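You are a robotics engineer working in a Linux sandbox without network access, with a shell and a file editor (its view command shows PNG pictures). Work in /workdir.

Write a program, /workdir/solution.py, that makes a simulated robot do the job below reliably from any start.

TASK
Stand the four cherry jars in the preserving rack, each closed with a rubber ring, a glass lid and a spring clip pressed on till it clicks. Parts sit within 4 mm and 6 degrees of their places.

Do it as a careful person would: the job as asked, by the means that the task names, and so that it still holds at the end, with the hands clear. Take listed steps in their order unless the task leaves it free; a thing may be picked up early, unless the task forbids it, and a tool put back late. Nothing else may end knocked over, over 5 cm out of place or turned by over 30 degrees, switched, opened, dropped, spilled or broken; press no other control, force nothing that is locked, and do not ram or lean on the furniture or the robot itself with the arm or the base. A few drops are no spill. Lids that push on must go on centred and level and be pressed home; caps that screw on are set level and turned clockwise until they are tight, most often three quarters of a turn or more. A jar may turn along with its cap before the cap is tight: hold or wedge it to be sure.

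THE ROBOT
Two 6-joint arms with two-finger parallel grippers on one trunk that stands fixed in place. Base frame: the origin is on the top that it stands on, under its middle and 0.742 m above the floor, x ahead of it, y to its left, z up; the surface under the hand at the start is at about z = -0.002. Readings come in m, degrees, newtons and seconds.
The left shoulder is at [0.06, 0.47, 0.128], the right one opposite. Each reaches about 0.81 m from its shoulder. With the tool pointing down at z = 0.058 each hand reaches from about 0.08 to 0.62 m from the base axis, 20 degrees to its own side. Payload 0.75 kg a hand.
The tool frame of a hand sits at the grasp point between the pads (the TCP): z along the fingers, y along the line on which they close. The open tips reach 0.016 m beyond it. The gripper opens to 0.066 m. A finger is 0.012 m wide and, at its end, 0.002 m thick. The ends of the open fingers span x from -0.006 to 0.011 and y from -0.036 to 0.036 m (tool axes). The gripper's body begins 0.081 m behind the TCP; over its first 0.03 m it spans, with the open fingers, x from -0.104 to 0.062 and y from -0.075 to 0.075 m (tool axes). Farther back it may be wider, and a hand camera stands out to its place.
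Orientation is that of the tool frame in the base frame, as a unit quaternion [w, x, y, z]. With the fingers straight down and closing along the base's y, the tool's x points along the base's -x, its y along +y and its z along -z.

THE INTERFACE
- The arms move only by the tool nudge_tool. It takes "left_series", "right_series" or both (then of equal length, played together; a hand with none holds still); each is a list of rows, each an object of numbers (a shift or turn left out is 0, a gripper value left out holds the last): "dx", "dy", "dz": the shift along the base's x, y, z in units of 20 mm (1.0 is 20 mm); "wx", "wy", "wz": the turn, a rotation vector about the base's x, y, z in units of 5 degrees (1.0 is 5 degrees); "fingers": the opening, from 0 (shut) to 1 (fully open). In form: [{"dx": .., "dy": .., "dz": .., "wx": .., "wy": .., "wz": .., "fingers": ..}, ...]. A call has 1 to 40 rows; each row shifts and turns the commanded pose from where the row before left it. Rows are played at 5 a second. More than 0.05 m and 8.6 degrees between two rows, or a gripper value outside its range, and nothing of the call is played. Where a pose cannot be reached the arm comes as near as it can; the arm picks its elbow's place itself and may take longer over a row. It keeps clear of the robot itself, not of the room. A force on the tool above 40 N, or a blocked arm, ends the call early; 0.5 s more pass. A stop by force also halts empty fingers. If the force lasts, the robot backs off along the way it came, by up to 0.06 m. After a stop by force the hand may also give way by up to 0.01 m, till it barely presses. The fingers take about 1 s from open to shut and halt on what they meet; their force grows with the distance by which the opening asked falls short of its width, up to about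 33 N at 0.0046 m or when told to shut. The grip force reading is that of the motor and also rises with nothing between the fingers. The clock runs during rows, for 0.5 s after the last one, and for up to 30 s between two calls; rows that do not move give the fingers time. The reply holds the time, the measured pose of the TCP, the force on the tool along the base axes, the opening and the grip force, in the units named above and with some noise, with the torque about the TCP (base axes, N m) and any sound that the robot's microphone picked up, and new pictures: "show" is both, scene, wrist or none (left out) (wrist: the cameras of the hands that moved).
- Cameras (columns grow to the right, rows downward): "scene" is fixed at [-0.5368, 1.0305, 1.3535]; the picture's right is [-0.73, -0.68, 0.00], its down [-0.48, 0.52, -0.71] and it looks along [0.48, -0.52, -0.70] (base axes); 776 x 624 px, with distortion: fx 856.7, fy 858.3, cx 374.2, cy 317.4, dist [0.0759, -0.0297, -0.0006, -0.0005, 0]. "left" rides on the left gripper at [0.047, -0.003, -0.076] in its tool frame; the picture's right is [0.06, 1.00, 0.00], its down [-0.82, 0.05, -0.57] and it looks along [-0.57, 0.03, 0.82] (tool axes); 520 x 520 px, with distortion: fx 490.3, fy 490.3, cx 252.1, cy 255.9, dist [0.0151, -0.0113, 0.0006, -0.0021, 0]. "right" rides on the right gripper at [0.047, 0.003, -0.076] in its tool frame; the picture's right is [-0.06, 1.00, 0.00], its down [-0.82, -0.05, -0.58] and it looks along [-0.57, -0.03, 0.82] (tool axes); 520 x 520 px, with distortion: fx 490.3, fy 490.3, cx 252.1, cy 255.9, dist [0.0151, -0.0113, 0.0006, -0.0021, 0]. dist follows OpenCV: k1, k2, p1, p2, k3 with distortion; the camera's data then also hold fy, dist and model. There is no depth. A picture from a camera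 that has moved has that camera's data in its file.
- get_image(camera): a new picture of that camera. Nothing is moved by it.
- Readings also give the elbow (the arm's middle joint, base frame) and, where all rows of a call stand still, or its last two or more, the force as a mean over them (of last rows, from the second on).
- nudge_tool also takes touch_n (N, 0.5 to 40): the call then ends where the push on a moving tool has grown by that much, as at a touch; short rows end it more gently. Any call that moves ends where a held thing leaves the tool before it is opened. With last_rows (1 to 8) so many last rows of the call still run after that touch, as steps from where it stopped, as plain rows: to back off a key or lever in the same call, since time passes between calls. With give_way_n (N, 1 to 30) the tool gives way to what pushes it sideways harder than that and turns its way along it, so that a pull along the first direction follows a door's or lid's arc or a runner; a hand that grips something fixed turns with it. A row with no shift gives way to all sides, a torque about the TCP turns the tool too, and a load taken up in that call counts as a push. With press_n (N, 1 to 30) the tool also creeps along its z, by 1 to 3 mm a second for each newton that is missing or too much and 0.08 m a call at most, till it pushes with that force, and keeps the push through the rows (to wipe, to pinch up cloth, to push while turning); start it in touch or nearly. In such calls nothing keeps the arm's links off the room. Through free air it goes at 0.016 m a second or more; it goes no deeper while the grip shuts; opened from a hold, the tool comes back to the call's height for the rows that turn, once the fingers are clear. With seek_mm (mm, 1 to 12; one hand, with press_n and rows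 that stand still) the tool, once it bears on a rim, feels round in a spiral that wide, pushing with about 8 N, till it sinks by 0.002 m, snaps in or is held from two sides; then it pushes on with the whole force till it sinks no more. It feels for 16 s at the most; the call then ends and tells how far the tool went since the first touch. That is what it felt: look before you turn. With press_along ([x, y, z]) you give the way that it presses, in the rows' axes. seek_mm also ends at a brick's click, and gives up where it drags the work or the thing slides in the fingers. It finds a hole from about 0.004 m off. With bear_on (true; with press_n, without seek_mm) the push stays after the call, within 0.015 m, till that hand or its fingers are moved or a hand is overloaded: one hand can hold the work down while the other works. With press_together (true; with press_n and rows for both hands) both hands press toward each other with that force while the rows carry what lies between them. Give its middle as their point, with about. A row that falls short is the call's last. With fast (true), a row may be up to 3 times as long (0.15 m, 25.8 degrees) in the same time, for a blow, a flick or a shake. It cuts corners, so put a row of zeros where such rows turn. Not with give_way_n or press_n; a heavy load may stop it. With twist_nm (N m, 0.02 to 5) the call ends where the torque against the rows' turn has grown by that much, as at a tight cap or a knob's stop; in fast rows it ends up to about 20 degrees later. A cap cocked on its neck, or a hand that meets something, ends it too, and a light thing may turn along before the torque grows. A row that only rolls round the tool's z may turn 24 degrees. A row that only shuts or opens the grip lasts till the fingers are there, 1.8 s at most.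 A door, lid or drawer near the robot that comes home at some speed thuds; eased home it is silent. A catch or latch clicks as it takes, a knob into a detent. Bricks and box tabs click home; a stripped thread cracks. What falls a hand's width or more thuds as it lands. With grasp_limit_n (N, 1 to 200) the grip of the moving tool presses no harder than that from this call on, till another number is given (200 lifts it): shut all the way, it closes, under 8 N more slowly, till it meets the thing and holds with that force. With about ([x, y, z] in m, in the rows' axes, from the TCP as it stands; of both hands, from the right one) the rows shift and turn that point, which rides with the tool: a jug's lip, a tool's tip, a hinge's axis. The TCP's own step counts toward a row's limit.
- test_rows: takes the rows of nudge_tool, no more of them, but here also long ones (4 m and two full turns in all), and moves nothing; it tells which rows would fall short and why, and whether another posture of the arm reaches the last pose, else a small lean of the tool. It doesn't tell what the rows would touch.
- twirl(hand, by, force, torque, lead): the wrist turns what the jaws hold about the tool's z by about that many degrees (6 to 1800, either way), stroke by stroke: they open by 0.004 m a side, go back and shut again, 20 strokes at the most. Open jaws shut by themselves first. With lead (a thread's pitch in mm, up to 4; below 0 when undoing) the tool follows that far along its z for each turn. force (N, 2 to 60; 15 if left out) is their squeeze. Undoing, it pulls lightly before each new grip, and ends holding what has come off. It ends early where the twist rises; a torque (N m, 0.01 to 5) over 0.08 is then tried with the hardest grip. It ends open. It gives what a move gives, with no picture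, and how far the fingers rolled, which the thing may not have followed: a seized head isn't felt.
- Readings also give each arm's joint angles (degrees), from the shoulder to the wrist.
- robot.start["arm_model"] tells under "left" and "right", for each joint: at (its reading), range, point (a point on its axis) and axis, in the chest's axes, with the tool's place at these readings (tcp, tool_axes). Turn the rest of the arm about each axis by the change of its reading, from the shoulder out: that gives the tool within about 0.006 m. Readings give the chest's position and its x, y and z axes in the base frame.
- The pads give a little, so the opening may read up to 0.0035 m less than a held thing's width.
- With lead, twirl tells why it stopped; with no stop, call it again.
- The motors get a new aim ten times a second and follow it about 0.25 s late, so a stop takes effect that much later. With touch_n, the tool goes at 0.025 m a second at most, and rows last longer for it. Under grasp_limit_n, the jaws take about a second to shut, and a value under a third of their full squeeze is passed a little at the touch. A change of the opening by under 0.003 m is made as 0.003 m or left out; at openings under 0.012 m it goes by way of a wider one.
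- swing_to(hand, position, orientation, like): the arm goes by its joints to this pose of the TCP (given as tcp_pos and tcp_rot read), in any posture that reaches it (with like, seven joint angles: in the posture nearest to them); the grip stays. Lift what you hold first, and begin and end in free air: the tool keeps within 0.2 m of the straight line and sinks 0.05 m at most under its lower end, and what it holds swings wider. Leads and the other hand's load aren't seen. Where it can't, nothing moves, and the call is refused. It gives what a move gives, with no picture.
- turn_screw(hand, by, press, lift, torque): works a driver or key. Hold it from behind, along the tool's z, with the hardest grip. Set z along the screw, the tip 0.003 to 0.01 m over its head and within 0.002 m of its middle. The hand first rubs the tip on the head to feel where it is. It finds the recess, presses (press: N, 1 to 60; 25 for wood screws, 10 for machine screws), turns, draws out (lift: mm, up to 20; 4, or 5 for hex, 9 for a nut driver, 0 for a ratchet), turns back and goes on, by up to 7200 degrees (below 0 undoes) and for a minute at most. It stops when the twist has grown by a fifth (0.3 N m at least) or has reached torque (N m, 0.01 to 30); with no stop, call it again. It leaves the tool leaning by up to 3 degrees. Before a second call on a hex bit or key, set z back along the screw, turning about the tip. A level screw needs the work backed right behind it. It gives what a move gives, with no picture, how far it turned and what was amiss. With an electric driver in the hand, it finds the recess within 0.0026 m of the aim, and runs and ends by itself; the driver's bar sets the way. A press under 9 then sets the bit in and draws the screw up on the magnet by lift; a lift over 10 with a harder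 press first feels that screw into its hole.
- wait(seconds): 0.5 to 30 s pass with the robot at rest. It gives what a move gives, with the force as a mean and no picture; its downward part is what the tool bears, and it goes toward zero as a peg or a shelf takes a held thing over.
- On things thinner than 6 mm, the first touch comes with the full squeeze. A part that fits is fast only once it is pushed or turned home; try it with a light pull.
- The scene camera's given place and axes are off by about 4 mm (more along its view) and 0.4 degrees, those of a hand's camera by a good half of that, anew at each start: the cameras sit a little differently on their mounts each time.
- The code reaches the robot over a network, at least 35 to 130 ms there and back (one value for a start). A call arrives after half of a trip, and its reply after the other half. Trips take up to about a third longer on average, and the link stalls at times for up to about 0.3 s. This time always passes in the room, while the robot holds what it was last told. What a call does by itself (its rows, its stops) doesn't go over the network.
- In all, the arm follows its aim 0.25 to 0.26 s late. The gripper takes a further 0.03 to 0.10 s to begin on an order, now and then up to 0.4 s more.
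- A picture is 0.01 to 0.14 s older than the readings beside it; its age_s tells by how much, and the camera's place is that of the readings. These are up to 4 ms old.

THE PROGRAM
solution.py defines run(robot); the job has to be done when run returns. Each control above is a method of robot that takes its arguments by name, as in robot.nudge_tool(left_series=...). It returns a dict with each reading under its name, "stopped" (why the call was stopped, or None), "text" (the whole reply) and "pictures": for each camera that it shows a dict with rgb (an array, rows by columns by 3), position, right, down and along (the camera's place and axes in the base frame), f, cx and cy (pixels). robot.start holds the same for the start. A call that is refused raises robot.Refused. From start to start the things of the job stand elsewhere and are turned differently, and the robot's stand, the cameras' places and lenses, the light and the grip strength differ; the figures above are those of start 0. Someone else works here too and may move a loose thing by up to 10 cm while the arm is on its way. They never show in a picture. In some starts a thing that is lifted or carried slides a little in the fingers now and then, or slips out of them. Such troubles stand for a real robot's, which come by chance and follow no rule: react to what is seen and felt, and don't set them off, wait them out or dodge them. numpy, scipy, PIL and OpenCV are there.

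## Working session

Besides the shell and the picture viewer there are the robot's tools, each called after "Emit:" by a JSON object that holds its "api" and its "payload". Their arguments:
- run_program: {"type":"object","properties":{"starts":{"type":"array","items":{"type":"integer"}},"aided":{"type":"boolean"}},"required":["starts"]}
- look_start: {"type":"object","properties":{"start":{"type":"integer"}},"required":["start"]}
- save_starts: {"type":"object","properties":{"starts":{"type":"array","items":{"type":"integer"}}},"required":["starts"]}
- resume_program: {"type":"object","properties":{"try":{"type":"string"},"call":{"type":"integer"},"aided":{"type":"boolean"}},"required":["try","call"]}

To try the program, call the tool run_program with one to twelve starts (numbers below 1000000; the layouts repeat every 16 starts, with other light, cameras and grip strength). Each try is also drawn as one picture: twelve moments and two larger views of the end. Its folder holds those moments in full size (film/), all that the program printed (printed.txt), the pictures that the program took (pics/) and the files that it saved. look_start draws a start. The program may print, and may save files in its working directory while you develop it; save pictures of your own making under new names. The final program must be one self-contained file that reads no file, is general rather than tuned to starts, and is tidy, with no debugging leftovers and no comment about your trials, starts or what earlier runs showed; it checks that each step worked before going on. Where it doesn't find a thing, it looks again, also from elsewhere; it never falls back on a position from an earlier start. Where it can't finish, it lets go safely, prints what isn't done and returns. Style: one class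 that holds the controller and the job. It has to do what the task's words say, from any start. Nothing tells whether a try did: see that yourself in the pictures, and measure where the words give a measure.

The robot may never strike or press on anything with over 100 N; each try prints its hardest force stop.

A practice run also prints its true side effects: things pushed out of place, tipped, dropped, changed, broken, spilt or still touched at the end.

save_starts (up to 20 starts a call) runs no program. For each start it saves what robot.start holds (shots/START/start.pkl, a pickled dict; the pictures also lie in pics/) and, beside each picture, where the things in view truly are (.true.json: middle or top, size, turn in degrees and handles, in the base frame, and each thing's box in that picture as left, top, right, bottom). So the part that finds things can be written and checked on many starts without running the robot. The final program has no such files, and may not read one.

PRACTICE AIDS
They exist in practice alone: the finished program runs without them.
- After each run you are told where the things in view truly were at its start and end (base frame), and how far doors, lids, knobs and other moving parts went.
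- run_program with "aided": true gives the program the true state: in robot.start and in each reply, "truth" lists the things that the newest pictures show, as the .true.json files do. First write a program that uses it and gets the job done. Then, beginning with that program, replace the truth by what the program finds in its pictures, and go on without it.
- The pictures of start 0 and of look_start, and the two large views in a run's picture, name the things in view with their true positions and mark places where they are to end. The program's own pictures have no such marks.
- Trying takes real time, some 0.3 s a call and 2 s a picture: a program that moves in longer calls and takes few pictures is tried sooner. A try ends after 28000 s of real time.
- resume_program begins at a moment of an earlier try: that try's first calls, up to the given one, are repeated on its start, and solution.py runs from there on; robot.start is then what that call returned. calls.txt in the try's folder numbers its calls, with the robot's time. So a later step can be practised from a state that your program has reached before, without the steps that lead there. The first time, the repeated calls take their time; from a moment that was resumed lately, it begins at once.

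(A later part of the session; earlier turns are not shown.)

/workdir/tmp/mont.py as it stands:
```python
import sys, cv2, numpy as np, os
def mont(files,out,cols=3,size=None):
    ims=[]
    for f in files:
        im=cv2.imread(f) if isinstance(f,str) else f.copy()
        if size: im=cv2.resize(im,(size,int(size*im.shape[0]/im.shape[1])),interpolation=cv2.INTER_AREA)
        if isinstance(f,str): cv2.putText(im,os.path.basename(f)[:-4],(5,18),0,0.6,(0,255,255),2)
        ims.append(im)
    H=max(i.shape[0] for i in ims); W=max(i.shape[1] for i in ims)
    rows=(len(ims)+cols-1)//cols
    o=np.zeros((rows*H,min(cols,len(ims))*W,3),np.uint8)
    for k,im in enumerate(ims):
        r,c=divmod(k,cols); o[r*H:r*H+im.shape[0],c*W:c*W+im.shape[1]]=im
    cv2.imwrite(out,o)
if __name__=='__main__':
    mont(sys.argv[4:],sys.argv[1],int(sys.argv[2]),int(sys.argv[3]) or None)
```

```bash
cd /workdir && for d in runs/035_start*/; do echo "== $d"; ls $d/film | tr '\n' ' '; ls $d/pics/*.png | sed 's#.*/##' | sort -n | tail -6 | tr '\n' ' '; echo; done; tail -30 runs/035_start160000/calls.txt | cut -c1-200
```

```text
== runs/035_start137031/
00_0s.png 01_57s.png 02_103s.png 03_172s.png 04_278s.png 05_444s.png 06_618s.png 07_896s.png 08_1050s.png 09_1298s.png 10_1521s.png 11_1838s.png 916_left.png 917_right.png 925_left.png 927_left.png 943_left.png 945_left.png 
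== runs/035_start141427/
00_0s.png 01_55s.png 02_98s.png 03_159s.png 04_294s.png 05_507s.png 06_714s.png 07_996s.png 08_1226s.png 09_1546s.png 10_1811s.png 11_2196s.png 1108_left.png 1109_right.png 1118_left.png 1120_left.png 1136_left.png 1138_left.png 
== runs/035_start160000/
00_0s.png 01_56s.png 02_116s.png 03_169s.png 04_275s.png 05_450s.png 06_701s.png 07_916s.png 08_1132s.png 09_1325s.png 10_1632s.png 11_1997s.png 1021_left.png 1022_right.png 1030_left.png 1032_left.png 1046_left.png 1048_left.png 
== runs/035_start166666/
00_0s.png 01_54s.png 02_109s.png 03_210s.png 04_330s.png 05_537s.png 06_872s.png 07_1079s.png 08_1336s.png 09_1658s.png 10_2063s.png 11_2426s.png 1188_left.png 1189_right.png 1202_left.png 1204_left.png 1223_left.png 1225_left.png 
== runs/035_start271825/
00_0s.png 01_49s.png 02_108s.png 03_156s.png 04_254s.png 05_359s.png 06_570s.png 07_796s.png 08_982s.png 09_1149s.png 10_1419s.png 11_1648s.png 863_left.png 864_right.png 872_left.png 874_left.png 889_left.png 891_left.png 
== runs/035_start299800/
00_0s.png 01_42s.png 02_102s.png 03_151s.png 04_243s.png 05_402s.png 06_563s.png 07_871s.png 08_1028s.png 09_1205s.png 10_1508s.png 11_1762s.png 856_left.png 857_right.png 865_left.png 867_left.png 883_left.png 885_left.png 
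== runs/035_start314162/
00_0s.png 01_41s.png 02_101s.png 03_154s.png 04_276s.png 05_385s.png 06_600s.png 07_828s.png 08_1030s.png 09_1205s.png 10_1494s.png 11_1669s.png 836_left.png 837_right.png 845_left.png 847_left.png 862_left.png 864_left.png 
== runs/035_start424251/
00_0s.png 01_41s.png 02_97s.png 03_137s.png 04_266s.png 05_376s.png 06_586s.png 07_809s.png 08_1011s.png 09_1188s.png 10_1465s.png 11_1711s.png 896_left.png 897_right.png 907_left.png 909_left.png 925_left.png 927_left.png 
== runs/035_start577220/
00_0s.png 01_41s.png 02_101s.png 03_149s.png 04_240s.png 05_395s.png 06_555s.png 07_861s.png 08_1012s.png 09_1184s.png 10_1466s.png 11_1642s.png 852_left.png 853_right.png 863_left.png 865_left.png 881_left.png 883_left.png 
== runs/035_start602214/
00_0s.png 01_57s.png 02_113s.png 03_183s.png 04_336s.png 05_517s.png 06_803s.png 07_992s.png 08_1247s.png 09_1537s.png 10_1894s.png 11_2306s.png 1178_left.png 1179_right.png 1189_left.png 1191_left.png 1206_left.png 1208_left.png 
== runs/035_start662613/
00_0s.png 01_58s.png 02_119s.png 03_172s.png 04_309s.png 05_487s.png 06_753s.png 07_982s.png 08_1215s.png 09_1424s.png 10_1758s.png 11_2139s.png 1023_left.png 1024_right.png 1034_left.png 1036_left.png 1052_left.png 1054_left.png 
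== runs/035_start981001/
00_0s.png 01_57s.png 02_114s.png 03_170s.png 04_326s.png 05_507s.png 06_790s.png 07_1035s.png 08_1276s.png 09_1491s.png 10_1836s.png 11_2149s.png 1084_left.png 1085_right.png 1094_left.png 1096_left.png 1109_left.png 1111_left.png 
956 1948.5 s get_image
957 1948.6 s get_image
958 1950.3 s nudge_tool
959 1952.2 s nudge_tool
960 1953.2 s nudge_tool
961 1954.4 s nudge_tool
962 1956.4 s nudge_tool
963 1958.0 s nudge_tool
964 1960.5 s nudge_tool
965 1960.6 s get_image
966 1964.1 s nudge_tool
967 1964.2 s get_image
968 1966.8 s nudge_tool
969 1967.6 s swing_to
970 1971.9 s nudge_tool
971 1973.5 s nudge_tool
972 1974.7 s nudge_tool
973 1975.5 s nudge_tool
974 1976.3 s nudge_tool
975 1977.1 s nudge_tool
976 1977.9 s nudge_tool
977 1978.8 s nudge_tool
978 1981.2 s nudge_tool
979 1983.0 s nudge_tool
980 1986.9 s nudge_tool
981 1987.0 s get_image
982 1990.7 s nudge_tool
983 1990.8 s get_image
984 1992.4 s swing_to
985 1996.6 s nudge_tool
```

```bash
cd /workdir && sed -n 1,420p solution.py
```

```text
"""Stands four cherry jars in the preserving rack and closes each with ring, lid and clip.

Both arms first learn their errors from the rack's pattern of holes. Then the hand cameras
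find the parts by their outlines, and jars, rings, lids and clips go on in that order. A part
that lies the wrong way up or out of a hand's reach is first set down anew. Each part is
measured before it is gripped, in the fingers, and in its seat; each clip must be heard to click.
"""

from itertools import product
from operator import itemgetter
from types import SimpleNamespace as Record

import cv2
import numpy as np
from scipy import ndimage
from scipy.spatial import cKDTree
from scipy.spatial.transform import Rotation

HANDS = ("left", "right")
OTHER = {"left": "right", "right": "left"}
SIDE = {"left": 1, "right": -1}
UP = np.array([0.0, 0.0, 1.0])
CHANCE = np.random.default_rng(0)


def altered(record, **changes):
    return Record(**{**vars(record), **changes})


# ---------------------------------------------------------------- poses (4 x 4, m and degrees)

def pose(position=(0, 0, 0), turn=(0, 0, 0)):
    """A pose from a position and a rotation vector or matrix."""
    turn = np.asarray(turn, float)
    result = np.eye(4)
    result[:3, :3] = turn if turn.ndim == 2 else cv2.Rodrigues(np.radians(turn))[0]
    result[:3, 3] = position
    return result


def turned(x=0.0, y=0.0, z=0.0):
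    return pose(turn=(x, y, z))


def inverse(frame):
    return pose(-frame[:3, 3] @ frame[:3, :3], frame[:3, :3].T)


def apply(frame, points):
    return np.asarray(points) @ frame[:3, :3].T + frame[:3, 3]


def turn_between(start, end):
    """The rotation vector, in the outer axes, that takes one orientation to another."""
    return Rotation.from_matrix(end[:3, :3] @ start[:3, :3].T).as_rotvec(degrees=True)


def moved(frame, step):
    """A pose shifted along (mm) and turned about (degrees) the outer axes."""
    return pose(frame[:3, 3] + step[:3] / 1000, (pose(turn=step[3:]) @ frame)[:3, :3])


def difference(start, end):
    """The step that `moved` needs to get from one pose to another."""
    return np.r_[(end - start)[:3, 3] * 1000, turn_between(start, end)]


def blend(start, end, share):
    return moved(start, share * difference(start, end))


def length(vectors):
    return np.linalg.norm(vectors, axis=-1)


def unit(vectors):
    return np.asarray(vectors) / np.maximum(length(vectors), 1e-12)[..., None]


def apart(first, second):
    """The level distance between two poses."""
    return length((first - second)[:2, 3])


def angle(first, second):
    return np.degrees(np.arccos(np.clip(unit(first) @ unit(second), -1, 1)))


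def descend(misfit, values, rounds, outlier=3.0, trusted=0):
    """Gauss-Newton; misfits past the first `trusted` count less once they exceed `outlier`."""
    for _ in range(rounds):
        misses = misfit(values)
        slopes = np.column_stack([misfit(values + nudge) - misses
                                  for nudge in np.eye(len(values)) * 1e-3]) * 1e3
        weights = 1 / (1 + (misses / outlier) ** 2)
        weights[:trusted] = 1
        normal = slopes.T * weights
        values = values - np.linalg.solve(normal @ slopes + 1e-6 * np.eye(len(values)), normal @ misses)
    return values


def box_points(*spans, step=20):
    """Points that fill a box whose spans are given in mm."""
    return np.array(list(product(*(np.linspace(low, high, int(np.ceil((high - low) / step)) + 1)
                                   for low, high in spans)))) / 1000


def downward(position, yaw=0.0, lean=0.0):
    """A tool pointing down whose camera faces `yaw`; `lean` swings the tips that way."""
    return pose(position, (0, 0, yaw)) @ turned(y=180 - lean)


# ---------------------------------------------------------------- arm model

def make_arm(model, chest):
    """Link lengths and joint ranges from the robot's own description; no errors known yet."""
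    points = np.array(model["point"]) + chest
    upper = points[3] - points[1]
    return Record(
        shoulder=points[1],
        links=(length(upper), length(points[5] - points[3]), length(model["tcp"] + chest - points[5])),
        crank=90 - angle(upper, np.cross(model["axis"][1], UP)) - model["at"][1],
        limits=np.delete(model["range"], 2, axis=0),
        errors=np.zeros(len(ERROR_SPREAD)))


# For each joint: degrees of sag per N m, and degrees by which friction holds it back.
SOFTNESS = np.array([0.0, 0.203, 0.117, 0.8, 0.5, 0.0])
PLAY = np.array([0.15, 0.70, 0.22, 0.12, 0.19, 0.16])
PLAY_PER_NM = 0.06
# Joint offsets, base shift (mm) and tilt, camera shift (mm) and turn.
ERROR_SPREAD = np.array([1.5] * 6 + [2.5] * 3 + [0.4] * 2 + [2.0] * 3 + [0.3] * 3)


def link_frames(arm, joints):
    """Poses of the upper arm, forearm, wrist and tool."""
    waist, shoulder, elbow, roll, pitch, twist = joints
    upper = pose(arm.shoulder, (0, 0, waist)) @ turned(y=shoulder + arm.crank)
    fore = upper @ pose((0, 0, arm.links[0]), (0, elbow - arm.crank, 0))
    wrist = fore @ pose((0, 0, arm.links[1]), (0, 0, roll)) @ turned(y=pitch)
    return upper, fore, wrist, wrist @ pose((0, 0, arm.links[2]), (0, 0, twist))


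def tool_pose(arm, joints):
    return link_frames(arm, joints)[3]


def joints_for(arm, tool):
    """Elbow-up joint angles for a tool pose; the elbow comes out straight if it is too far."""
    upper, fore, hand = arm.links
    wrist = tool[:3, 3] - hand * tool[:3, 2] - arm.shoulder
    span = np.clip(length(wrist), 0.02, upper + fore - 1e-9)
    waist = np.degrees(np.arctan2(wrist[1], wrist[0]))
    slope = angle(wrist, UP)
    first = slope - np.degrees(np.arccos((upper ** 2 + span ** 2 - fore ** 2) / (2 * upper * span)))
    second = slope + np.degrees(np.arccos((fore ** 2 + span ** 2 - upper ** 2) / (2 * fore * span)))
    rest = turned(y=-second) @ turned(z=-waist) @ tool
    last = np.degrees([np.arctan2(rest[1, 2], rest[0, 2]), np.arccos(np.clip(rest[2, 2], -1, 1)),
                       np.arctan2(rest[2, 1], -rest[2, 0])])
    return np.array([waist, first - arm.crank, second - first + arm.crank, *last])


def joint_torques(arm, joints, loads):
    """Joint torques from loads, each (link, point on the link, force in the base axes)."""
    frames = link_frames(arm, joints)
    upper, fore, wrist, tool = frames
    axes = np.array([UP, upper[:3, 1], fore[:3, 1], fore[:3, 2], wrist[:3, 1], tool[:3, 2]])
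    pivots = np.array([frame[:3, 3] for frame in (upper, upper, fore, wrist, wrist, wrist)])
    torques = np.zeros(6)
    for link, point, force in loads:
        moments = np.cross(apply(frames[link], point) - pivots, force)
        count = (2, 4, 5, 6)[link]
        torques[:count] += (axes * moments).sum(1)[:count]
    return torques


def weight_torques(arm, joints, load=0.0):
    return joint_torques(arm, joints, [
        (0, (0, 0, 0.2), -7.8 * UP), (1, (0, 0, 0.15), -7.4 * UP),
        (3, (-0.012, 0, -0.11), -7.4 * UP), (3, (0, 0, 0), -load * UP)])


def base_error(arm):
    return pose(arm.shoulder + arm.errors[6:9] / 1000, (*arm.errors[9:11], 0)) @ pose(-arm.shoulder)


def true_tool(arm, joints):
    """Where the tool really is at these joint readings."""
    return base_error(arm) @ tool_pose(arm, joints + arm.errors[:6])


def readings_for(arm, tool):
    """The joint readings at which the tool really has this pose."""
    return joints_for(arm, inverse(base_error(arm)) @ tool) - arm.errors[:6]


def joint_room(arm, tool):
    """Degrees to the nearest joint end, straight elbow or straight wrist."""
    joints = readings_for(arm, tool)
    bend = joints[2] + min(arm.errors[2], 0) - arm.crank
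    return min(*(joints - arm.limits[:, 0]), *(arm.limits[:, 1] - joints), (bend - 10) / 2, joints[4] - 12)


def lead_pose(arm, joints, sense, load=0.0):
    """The command at which soft joints with friction, moving in `sense`, get to `joints`."""
    torques = weight_torques(arm, joints, load)
    return tool_pose(arm, joints - SOFTNESS * torques + sense * (PLAY + PLAY_PER_NM * abs(torques)))


# ---------------------------------------------------------------- pictures

def make_view(picture):
    """An undistorted picture with its lens and the camera pose that the robot reports."""
    lens = np.array([[picture["f"], 0, picture["cx"]],
                     [0, picture.get("fy", picture["f"]), picture["cy"]], [0, 0, 1]])
    axes = np.column_stack([picture["right"], picture["down"], picture["along"]])
    rgb = cv2.undistort(np.ascontiguousarray(picture["rgb"], np.uint8), lens,
                        np.array(picture.get("dist", np.zeros(5)), float))
    return Record(rgb=rgb, lens=lens,
                  pose=pose(picture["position"], Rotation.from_matrix(axes).as_matrix()))


def true_camera(arm, joints, camera):
    """Where a hand camera that is reported at `camera` really is."""
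    mount = inverse(tool_pose(arm, joints)) @ camera
    return true_tool(arm, joints) @ mount @ pose(arm.errors[11:14] / 1000, arm.errors[14:])


def project(view, points):
    seen = apply(inverse(view.pose), points) @ view.lens.T
    return seen[..., :2] / np.maximum(seen[..., 2:], 1e-3)


def sample(image, pixels, outside=0):
    pixels = np.asarray(pixels, np.float32)
    grid = pixels if pixels.ndim == 3 else pixels[None]
    values = cv2.remap(image, grid, None, cv2.INTER_LINEAR, borderValue=(outside,) * 3)
    return values if pixels.ndim == 3 else values[0]


def level_grid(middle, half, step):
    """A square of points on a level plane; columns run along x and rows along y."""
    ticks = np.arange(-half, half, step)
    return np.stack([*np.meshgrid(ticks, ticks), np.zeros((len(ticks),) * 2)], -1) + middle


def wood_votes(view, grid):
    """For a grid of points: 1 where the colour of the boards shows, -1 where another does, else 0."""
    pixels = project(view, grid)
    red, green, blue = np.log(sample(cv2.blur(view.rgb, (5, 5)), pixels) + 6.0).transpose(2, 0, 1)
    seen = sample(view.free, pixels) * (length(grid - view.pose[:3, 3]) < 0.5)
    return seen * np.where((green - blue > 0.28) & (abs(red - green - 0.28) < 0.28), 1, -1)


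# ---------------------------------------------------------------- the rack and its holes

HOLE_PITCH = 0.076 / 6
COLLAR_OFFSET = 0.043


def dark_dots(view, middle, half=0.15, step=0.0005):
    """Places of hole-sized dark dots on the level plane round `middle`."""
    grid = level_grid(middle, half, step)
    grey = np.log(sample(view.rgb.astype(np.float32).mean(2), project(view, grid)) + 8)
    size = 2.6
    smooth = cv2.GaussianBlur(grey, (0, 0), size)
    xx, yy, xy = (cv2.Sobel(smooth, -1, *order) * size ** 2 / 4 for order in ((2, 0), (0, 2), (1, 1)))
    both = xx + yy
    weaker = both / 2 - np.hypot((xx - yy) / 2, xy)
    peaks = (weaker == ndimage.maximum_filter(weaker, 9)) & (weaker > 0.05) & (weaker > 0.383 * both)
    row, column = np.array(np.nonzero(peaks[1:-1, 1:-1])) + 1
    dots = grid[row, column]
    for axis, (down, right) in enumerate(((0, 1), (1, 0))):
        after, before = both[row + down, column + right], both[row - down, column - right]
        bend = np.maximum(2 * both[row, column] - after - before, 1e-6)
        dots[:, axis] += step * np.clip((after - before) / (2 * bend), -1, 1)
    return dots


def is_hole(cells):
    from_collar = length(np.abs(cells) * HOLE_PITCH - COLLAR_OFFSET)
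    ring = (cells ** 2).sum(-1)
    return (ring > 0) & (ring <= 45) & ((from_collar < 0.025) | (from_collar > 0.031))


def grow_lattice(dots):
    """Which of the dots lie on one square lattice, and their cells on it."""
    pairs = cKDTree(dots).query_pairs(1.2 * HOLE_PITCH, output_type="ndarray")
    steps = dots[pairs[:, 0]] - dots[pairs[:, 1]]
    full = length(steps) > 0.82 * HOLE_PITCH
    best = np.zeros(len(dots), bool), dots
    if full.sum() < 8:
        return best
    turn = np.angle(np.exp(4j * np.arctan2(steps[full, 1], steps[full, 0])).sum(), deg=True) / 4
    axes = turned(z=turn)[:2, :2] / np.median(length(steps[full]))
    flat = np.column_stack([dots, np.ones(len(dots))])
    for seed in np.argsort(-np.bincount(pairs[full].ravel()))[:8]:
        cells = (dots - dots[seed]) @ axes
        for radius in (2.3, 3.5, 5, 8, 14, 14):
            on = (length(cells - cells.round()) < (0.22 if radius < 10 else 0.1)) & (length(cells) < radius)
            if on.sum() < 5:
                break
            warp = cv2.findHomography(dots[on], cells[on].round())[0] if radius > 4 and on.sum() > 15 else None
            if warp is None:
                cells = flat @ np.linalg.lstsq(flat[on], cells[on].round(), rcond=None)[0]
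            else:
                cells = cv2.perspectiveTransform(dots[None], warp)[0]
        if on.sum() == len(np.unique(cells[on].round(), axis=0)) > best[0].sum():
            best = on, cells.round()
    return best


def plate_pose(view, cells, pixels, guess):
    """The rack's pose from matched holes, and how many of them agree with it."""
    points = np.column_stack([cells * HOLE_PITCH, np.zeros(len(cells))])
    start = inverse(view.pose) @ guess
    turn, shift = cv2.Rodrigues(start[:3, :3])[0], start[:3, 3:].copy()
    for _ in range(3):
        if len(points) < 6:
            return guess, 0
        _, turn, shift = cv2.solvePnP(points, pixels, view.lens, None, turn, shift, True)
        misses = length(cv2.projectPoints(points, turn, shift, view.lens, None)[0][:, 0] - pixels)
        keep = misses < max(2.5 * np.median(misses), 0.2)
        points, pixels = points[keep], pixels[keep]
    return view.pose @ pose(shift.ravel(), np.degrees(turn.ravel())), int((misses < 0.6).sum())


def find_rack(view, middle):
    """The pose of the rack's plate, with x most nearly ahead, if its holes show near `middle`."""
    dots = dark_dots(view, middle)
    if len(dots) < 20:
        return None
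    on, cells = grow_lattice(dots[:, :2])
    if on.sum() < 20:
        return None
    dots, cells = dots[on], cells[on]
    second, first = sorted((is_hole(cells + shift).sum(), shift)
                           for shift in product(range(-7, 8), repeat=2))[-2:]
    cells = cells + first[1]
    flat = np.column_stack([cells, np.ones(len(cells))])
    ahead, _, centre = np.linalg.lstsq(flat, dots, rcond=None)[0]
    guess = pose(centre, (0, 0, np.degrees(np.arctan2(ahead[1], ahead[0]))))
    real = is_hole(cells)
    found, count = plate_pose(view, cells[real], project(view, dots[real]), guess)
    if count < 18 or angle(found[:3, 2], UP) > 12:
        return None
    return Record(pose=found, sure=count >= 35 and first[0] - second[0] >= 4)


# ---------------------------------------------------------------- outlines fitted to pictures

FINGER = np.array([(-1, 0, 16), (9, 0, 16), (-1, 3, 16), (9, 3, 16), (-22, 0, -50), (23, 0, -50),
                   (23, 32, -50), (-30, 0, -80), (20, 0, -70), (20, 80, -60), (-40, 80, -80)]) / 1000


def edge_keys(pixels, normals):
    """Places and directions of edges as points whose distance counts both."""
    x, y = normals.T
    return np.column_stack([pixels, 5 * (x * x - y * y), 10 * x * y])


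def find_edges(view):
    """Adds the picture's sharp edges, and where it is not hidden by the fingers."""
    free = np.zeros(view.rgb.shape[:2], np.uint8)
    free[1:-1, 1:-1] = 1
    for side in (1, -1):
        corners = project(view, apply(view.tool, (FINGER + (0, view.gap / 2, 0)) * (1, side, 1)))
        cv2.fillConvexPoly(free, cv2.convexHull(corners.astype(np.int32)), 0)
    view.free = cv2.erode(free, np.ones((9, 9), np.uint8))
    channels = np.sqrt(view.rgb + np.float32(10)) @ np.float32([[1, 1.5, 0.8], [1, -1.5, 0.8], [1, 0, -1.6]])
    smooth = cv2.GaussianBlur(channels, (0, 0), 1.0)
    dx, dy = cv2.Scharr(smooth, -1, 1, 0), cv2.Scharr(smooth, -1, 0, 1)
    doubled = np.dstack([(dx * dx - dy * dy).sum(2), 2 * (dx * dy).sum(2)])
    strength = np.sqrt(length(doubled))
    doubled = cv2.GaussianBlur(doubled, (0, 0), 1.2)
    turn = np.arctan2(doubled[..., 1], doubled[..., 0]) / 2
    normals = np.dstack([np.cos(turn), np.sin(turn)])
    pixels = np.indices(turn.shape)[::-1].transpose(1, 2, 0)
    after, before, beyond, short = (sample(strength, pixels + k * normals) for k in (1, -1, 3.5, -3.5))
    sharp = strength - 1.3 * np.minimum(beyond, short) > 1.5 * np.percentile(strength, 35)
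    keep = (strength > after) & (strength >= before) & sharp & (view.free > 0)
    _, labels, stats, _ = cv2.connectedComponentsWithStats(keep.astype(np.uint8))
    keep &= stats[labels, cv2.CC_STAT_AREA] >= 7
    shift = (after - before) / (2 * np.maximum(2 * strength - after - before, 1e-6))
    view.edges, view.normals = (pixels + normals * shift[..., None])[keep], normals[keep]
    view.tree, view.maps = cKDTree(edge_keys(view.edges, view.normals)), {}


def round_shape(middle, rims, walls=()):
    """The outline of a round part as a function of the eye's place, from measures in mm.

    A rim is (radius, height, side, face): it shows where the wall on that side of it, or the
    face that looks that way, is turned to the eye. A wall is (radius, height) of both its ends.
    The part's origin lies at the height `middle`.
    """
    turns = np.linspace(0, 2 * np.pi, 48, endpoint=False)
    out = np.tile(np.column_stack([np.cos(turns), np.sin(turns), 0 * turns]), (len(rims), 1))
    radius, height, side, face = np.repeat(rims, len(turns), axis=0).T
    points, tangents = (radius[:, None] * out + (height[:, None] - middle) * UP) / 1000, np.cross(UP, out)
    levels = [np.linspace(wall[:2], wall[2:], int((wall[3] - wall[1]) / 3) + 1) for wall in walls]
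    radii, heights = (np.vstack(levels + [np.zeros((0, 2))]) - (0, middle)).T / 1000

    def outline(eye):
        shows = (side * ((eye - points) * out).sum(1) > 0) | (face * (eye[2] - points[:, 2]) >= 0)
        aside = np.arccos(np.minimum(radii / (length(eye[:2]) + 1e-9), 1))
        spots = np.r_[radii * np.exp(1j * aside), radii * np.exp(-1j * aside)] * np.exp(
            1j * np.arctan2(eye[1], eye[0]))
        flanks = np.column_stack([spots.real, spots.imag, np.tile(heights, 2)])[np.tile(aside, 2) > 0.9]
        return np.vstack([points[shows], flanks]), np.vstack([tangents[shows], 0 * flanks + UP])

    return outline


def strip_shape(half_profile, width, thickness):
    """The outline of a bent strip; its middle line lies in x and z, mirrored about x = 0 (mm)."""
    line = np.vstack([np.array(half_profile)[::-1] * (-1, 1), half_profile]) / 1000
    line = np.insert(line, 1, 0, axis=1)
    runs, across = np.diff(line, axis=0), np.array([0, width / 2000, 0])
    faces = unit(np.cross(runs, across))
    points, tangents, skins, rims = [], [], [], []
```

```bash
cd /workdir && cat > tmp/lastpics.py <<'E'
import sys,glob,os,cv2,numpy as np
sys.path.insert(0,'tmp')
from mont import mont
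run=sys.argv[1]; k=int(sys.argv[2]) if len(sys.argv)>2 else -1
ims=[]
for d in sorted(glob.glob(f'runs/{run}_start*')):
    fs=sorted(glob.glob(d+'/pics/*.png'),key=lambda f:int(os.path.basename(f).split('_')[0]))
    im=cv2.imread(fs[k]); cv2.putText(im,d.split('start')[1],(5,22),0,0.7,(0,255,255),2); ims.append(im)
mont(ims,'tmp/last.png',4,480)
E
python3 tmp/lastpics.py 035
```

```text
(no output)
```

View /workdir/tmp/last.png

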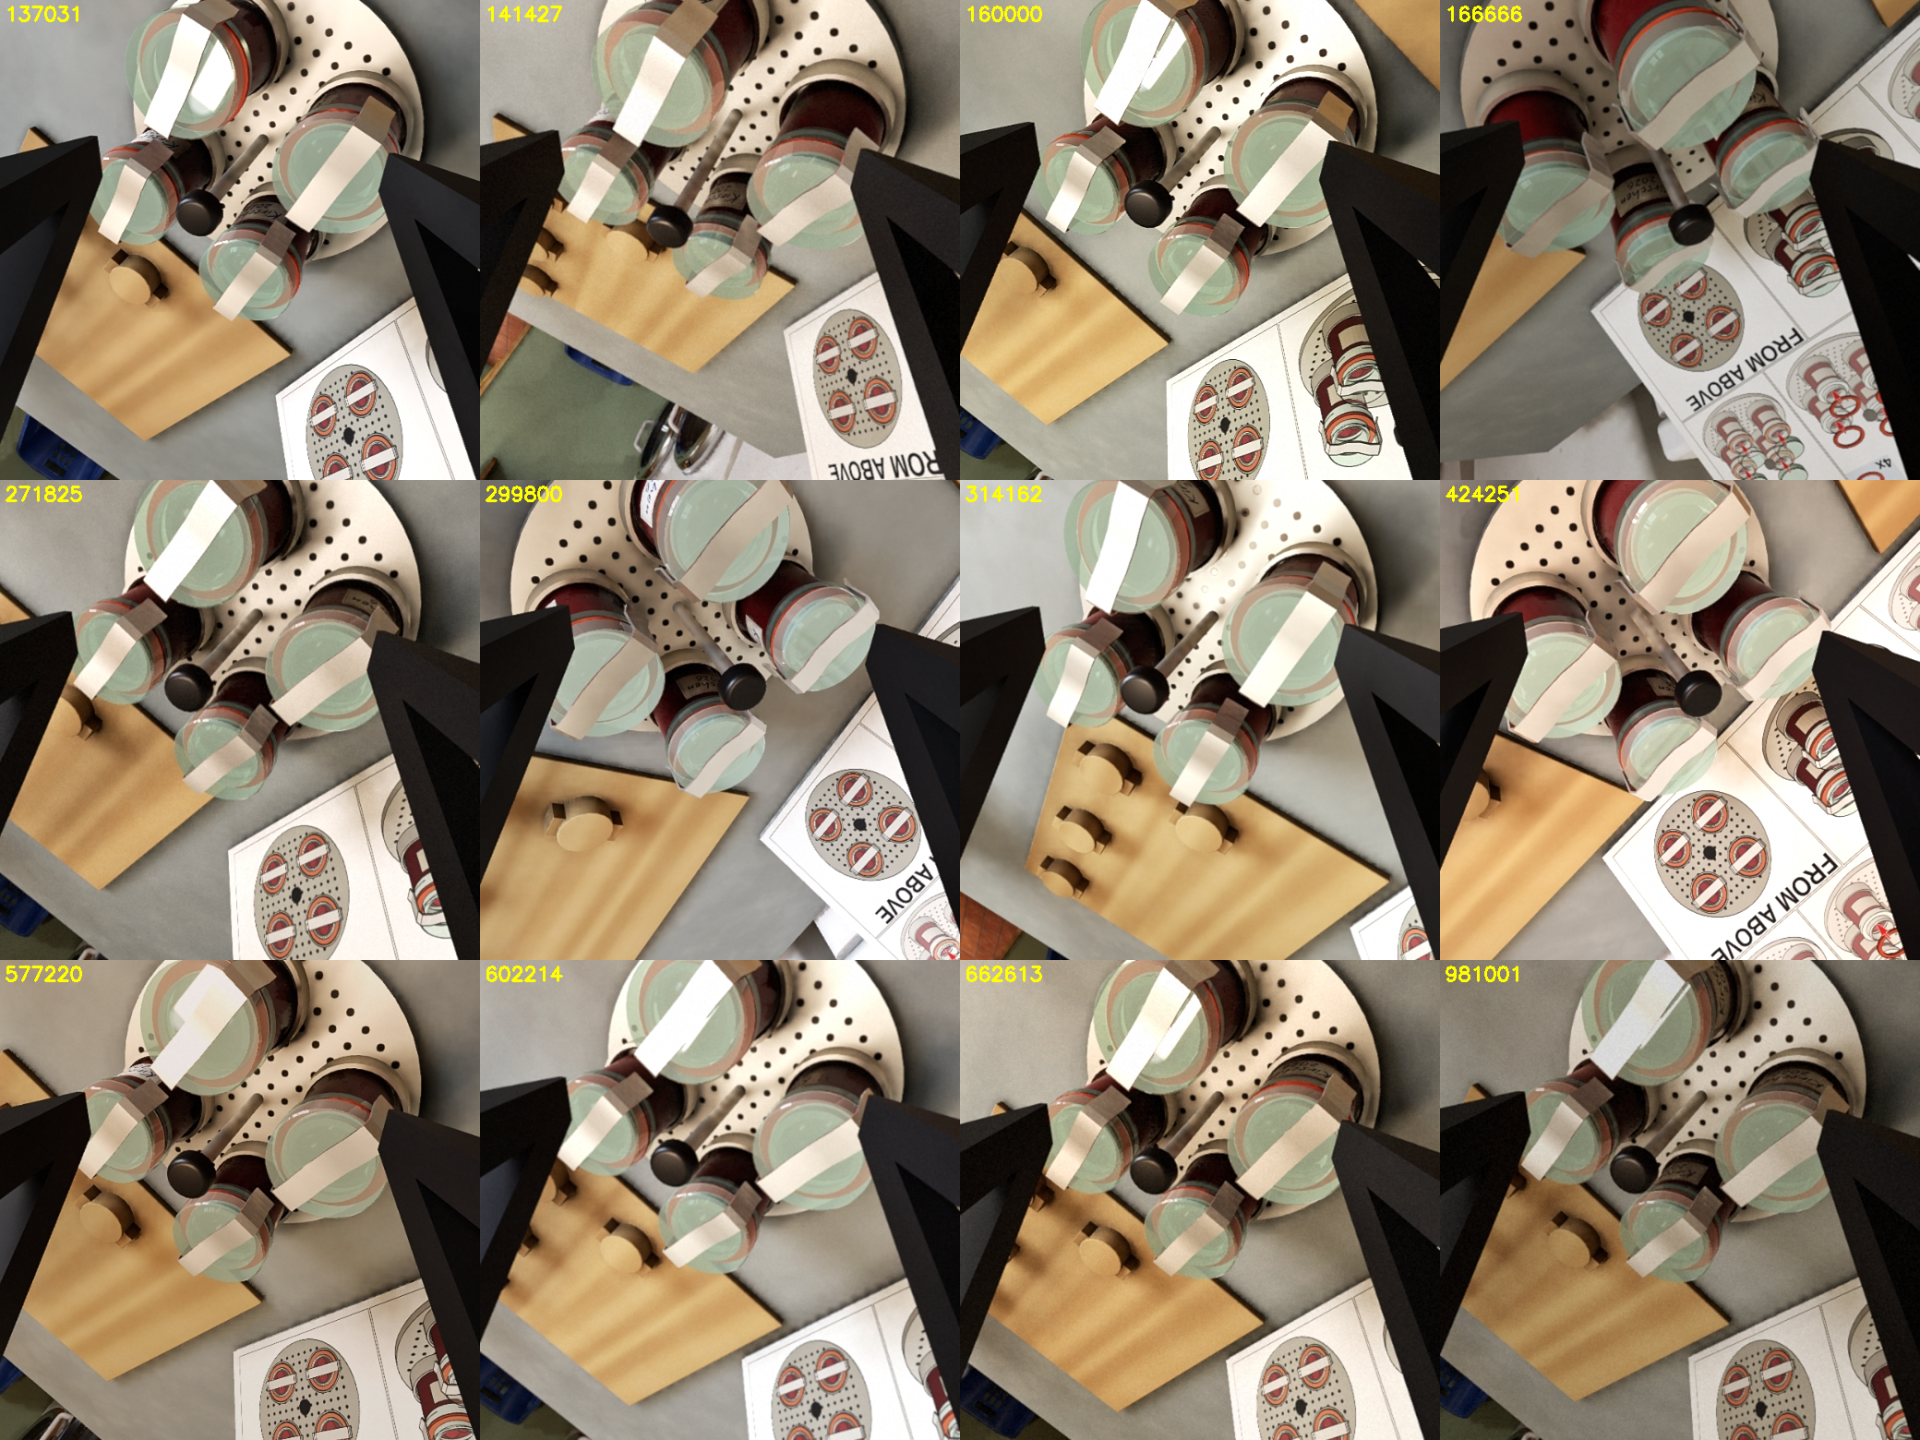

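```bash
cd /workdir && awk '$2>1340 && $2<1620' runs/035_start602214/calls.txt | cut -c1-120 | tr '\n' ';' ; echo; python3 - <<'E'
import glob,json,os
d='runs/035_start602214/pics'
fs=sorted(glob.glob(d+'/*.json'),key=lambda f:int(os.path.basename(f).split('_')[0]))
print(json.load(open(fs[200])))
print([os.path.basename(f)[:-5] for f in fs if 700<int(os.path.basename(f).split('_')[0])<880])
E
```

```text
669 1341.2 s nudge_tool;670 1341.2 s get_image;671 1346.3 s nudge_tool;672 1346.3 s get_image;673 1350.2 s swing_to;674 1353.6 s nudge_tool;675 1353.6 s get_image;676 1355.2 s nudge_tool;677 1356.4 s nudge_tool;678 1358.3 s nudge_tool;679 1359.3 s nudge_tool;680 1360.2 s nudge_tool;681 1361.0 s nudge_tool;682 1362.4 s nudge_tool;683 1364.9 s nudge_tool;684 1365.8 s nudge_tool;685 1367.0 s nudge_tool;686 1368.5 s nudge_tool;687 1369.3 s swing_to;688 1378.0 s nudge_tool;689 1378.1 s get_image;690 1383.8 s nudge_tool;691 1383.8 s get_image;692 1386.9 s nudge_tool;693 1386.9 s get_image;694 1389.9 s nudge_tool;695 1390.0 s get_image;696 1393.2 s nudge_tool;697 1393.2 s get_image;698 1397.0 s nudge_tool;699 1397.1 s get_image;700 1400.7 s nudge_tool;701 1400.7 s get_image;702 1404.4 s nudge_tool;703 1404.4 s get_image;704 1408.0 s nudge_tool;705 1408.1 s get_image;706 1413.5 s nudge_tool;707 1413.6 s get_image;708 1416.8 s nudge_tool;709 1416.8 s get_image;710 1417.8 s swing_to;711 1422.1 s nudge_tool;712 1422.2 s get_image;713 1423.0 s swing_to;714 1428.5 s nudge_tool;715 1428.6 s get_image;716 1434.1 s nudge_tool;717 1434.2 s get_image;718 1437.2 s nudge_tool;719 1437.3 s get_image;720 1440.3 s nudge_tool;721 1440.3 s get_image;722 1443.5 s nudge_tool;723 1443.6 s get_image;724 1447.4 s nudge_tool;725 1447.5 s get_image;726 1451.1 s nudge_tool;727 1451.1 s get_image;728 1454.7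 s nudge_tool;729 1454.8 s get_image;730 1458.4 s nudge_tool;731 1458.4 s get_image;732 1463.3 s nudge_tool;733 1463.3 s get_image;734 1466.7 s nudge_tool;735 1466.8 s get_image;736 1467.6 s swing_to;737 1472.0 s nudge_tool;738 1472.0 s get_image;739 1502.8 s swing_to;740 1507.2 s nudge_tool;741 1507.2 s get_image;742 1510.4 s nudge_tool;743 1510.5 s get_image;744 1512.1 s swing_to;745 1517.1 s nudge_tool;746 1517.1 s get_image;747 1522.0 s nudge_tool;748 1522.0 s get_image;749 1526.1 s swing_to;750 1529.5 s nudge_tool;751 1529.5 s get_image;752 1531.1 s nudge_tool;753 1533.2 s nudge_tool;754 1534.1 s nudge_tool;755 1535.1 s nudge_tool;756 1536.8 s nudge_tool;757 1537.7 s swing_to;758 1541.0 s nudge_tool;759 1541.1 s get_image;760 1545.9 s nudge_tool;761 1546.0 s get_image;762 1550.0 s swing_to;763 1553.4 s nudge_tool;764 1553.4 s get_image;765 1555.0 s nudge_tool;766 1556.9 s nudge_tool;767 1557.8 s nudge_tool;768 1558.8 s nudge_tool;769 1560.3 s nudge_tool;770 1561.2 s swing_to;771 1564.3 s nudge_tool;772 1564.4 s get_image;773 1569.2 s nudge_tool;774 1569.3 s get_image;775 1573.2 s swing_to;776 1580.6 s nudge_tool;777 1580.6 s get_image;778 1582.2 s nudge_tool;779 1583.6 s nudge_tool;780 1584.5 s nudge_tool;781 1586.1 s nudge_tool;782 1586.9 s nudge_tool;783 1587.6 s nudge_tool;784 1588.4 s nudge_tool;785 1589.7 s nudge_tool;786 1598.7 s nudge_tool;787 1601.6 s nudge_tool;788 1601.7 s get_image;789 1601.8 s get_image;790 1603.6 s nudge_tool;791 1604.5 s nudge_tool;792 1605.7 s nudge_tool;793 1606.8 s nudge_tool;794 1608.6 s nudge_tool;795 1611.4 s nudge_tool;796 1611.4 s get_image;797 1614.7 s nudge_tool;798 1614.7 s get_image;799 1616.1 s swing_to;
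{'position': [0.3608, -0.1083, 0.2657], 'right': [-0.7688, 0.5549, 0.3178], 'down': [0.6298, 0.5713, 0.5263], 'along': [0.1105, 0.6048, -0.7887], 'f': 490.3, 'cx': 252.1, 'cy': 255.9, 'fy': 490.3, 'dist': [0.0151, -0.0113, 0.0006, -0.0021, 0], 'model': 'radial', 'age_s': 0.054}
['701_right', '704_right', '715_right', '716_left', '722_right', '724_right', '727_right', '729_right', '732_right', '746_right', '749_right', '751_right', '753_right', '755_right', '757_right', '759_right', '761_right', '763_right', '765_right', '767_right', '770_right', '773_left', '775_left', '777_left', '779_left', '781_left', '783_left', '785_left', '787_left', '790_left', '792_left', '794_left', '797_left', '800_right', '802_right', '805_right', '807_right', '810_right', '819_right', '821_right', '824_right', '832_right', '834_right', '837_right', '848_right', '849_left', '856_right', '858_right', '864_left', '866_left', '869_left', '871_left', '874_left']
```

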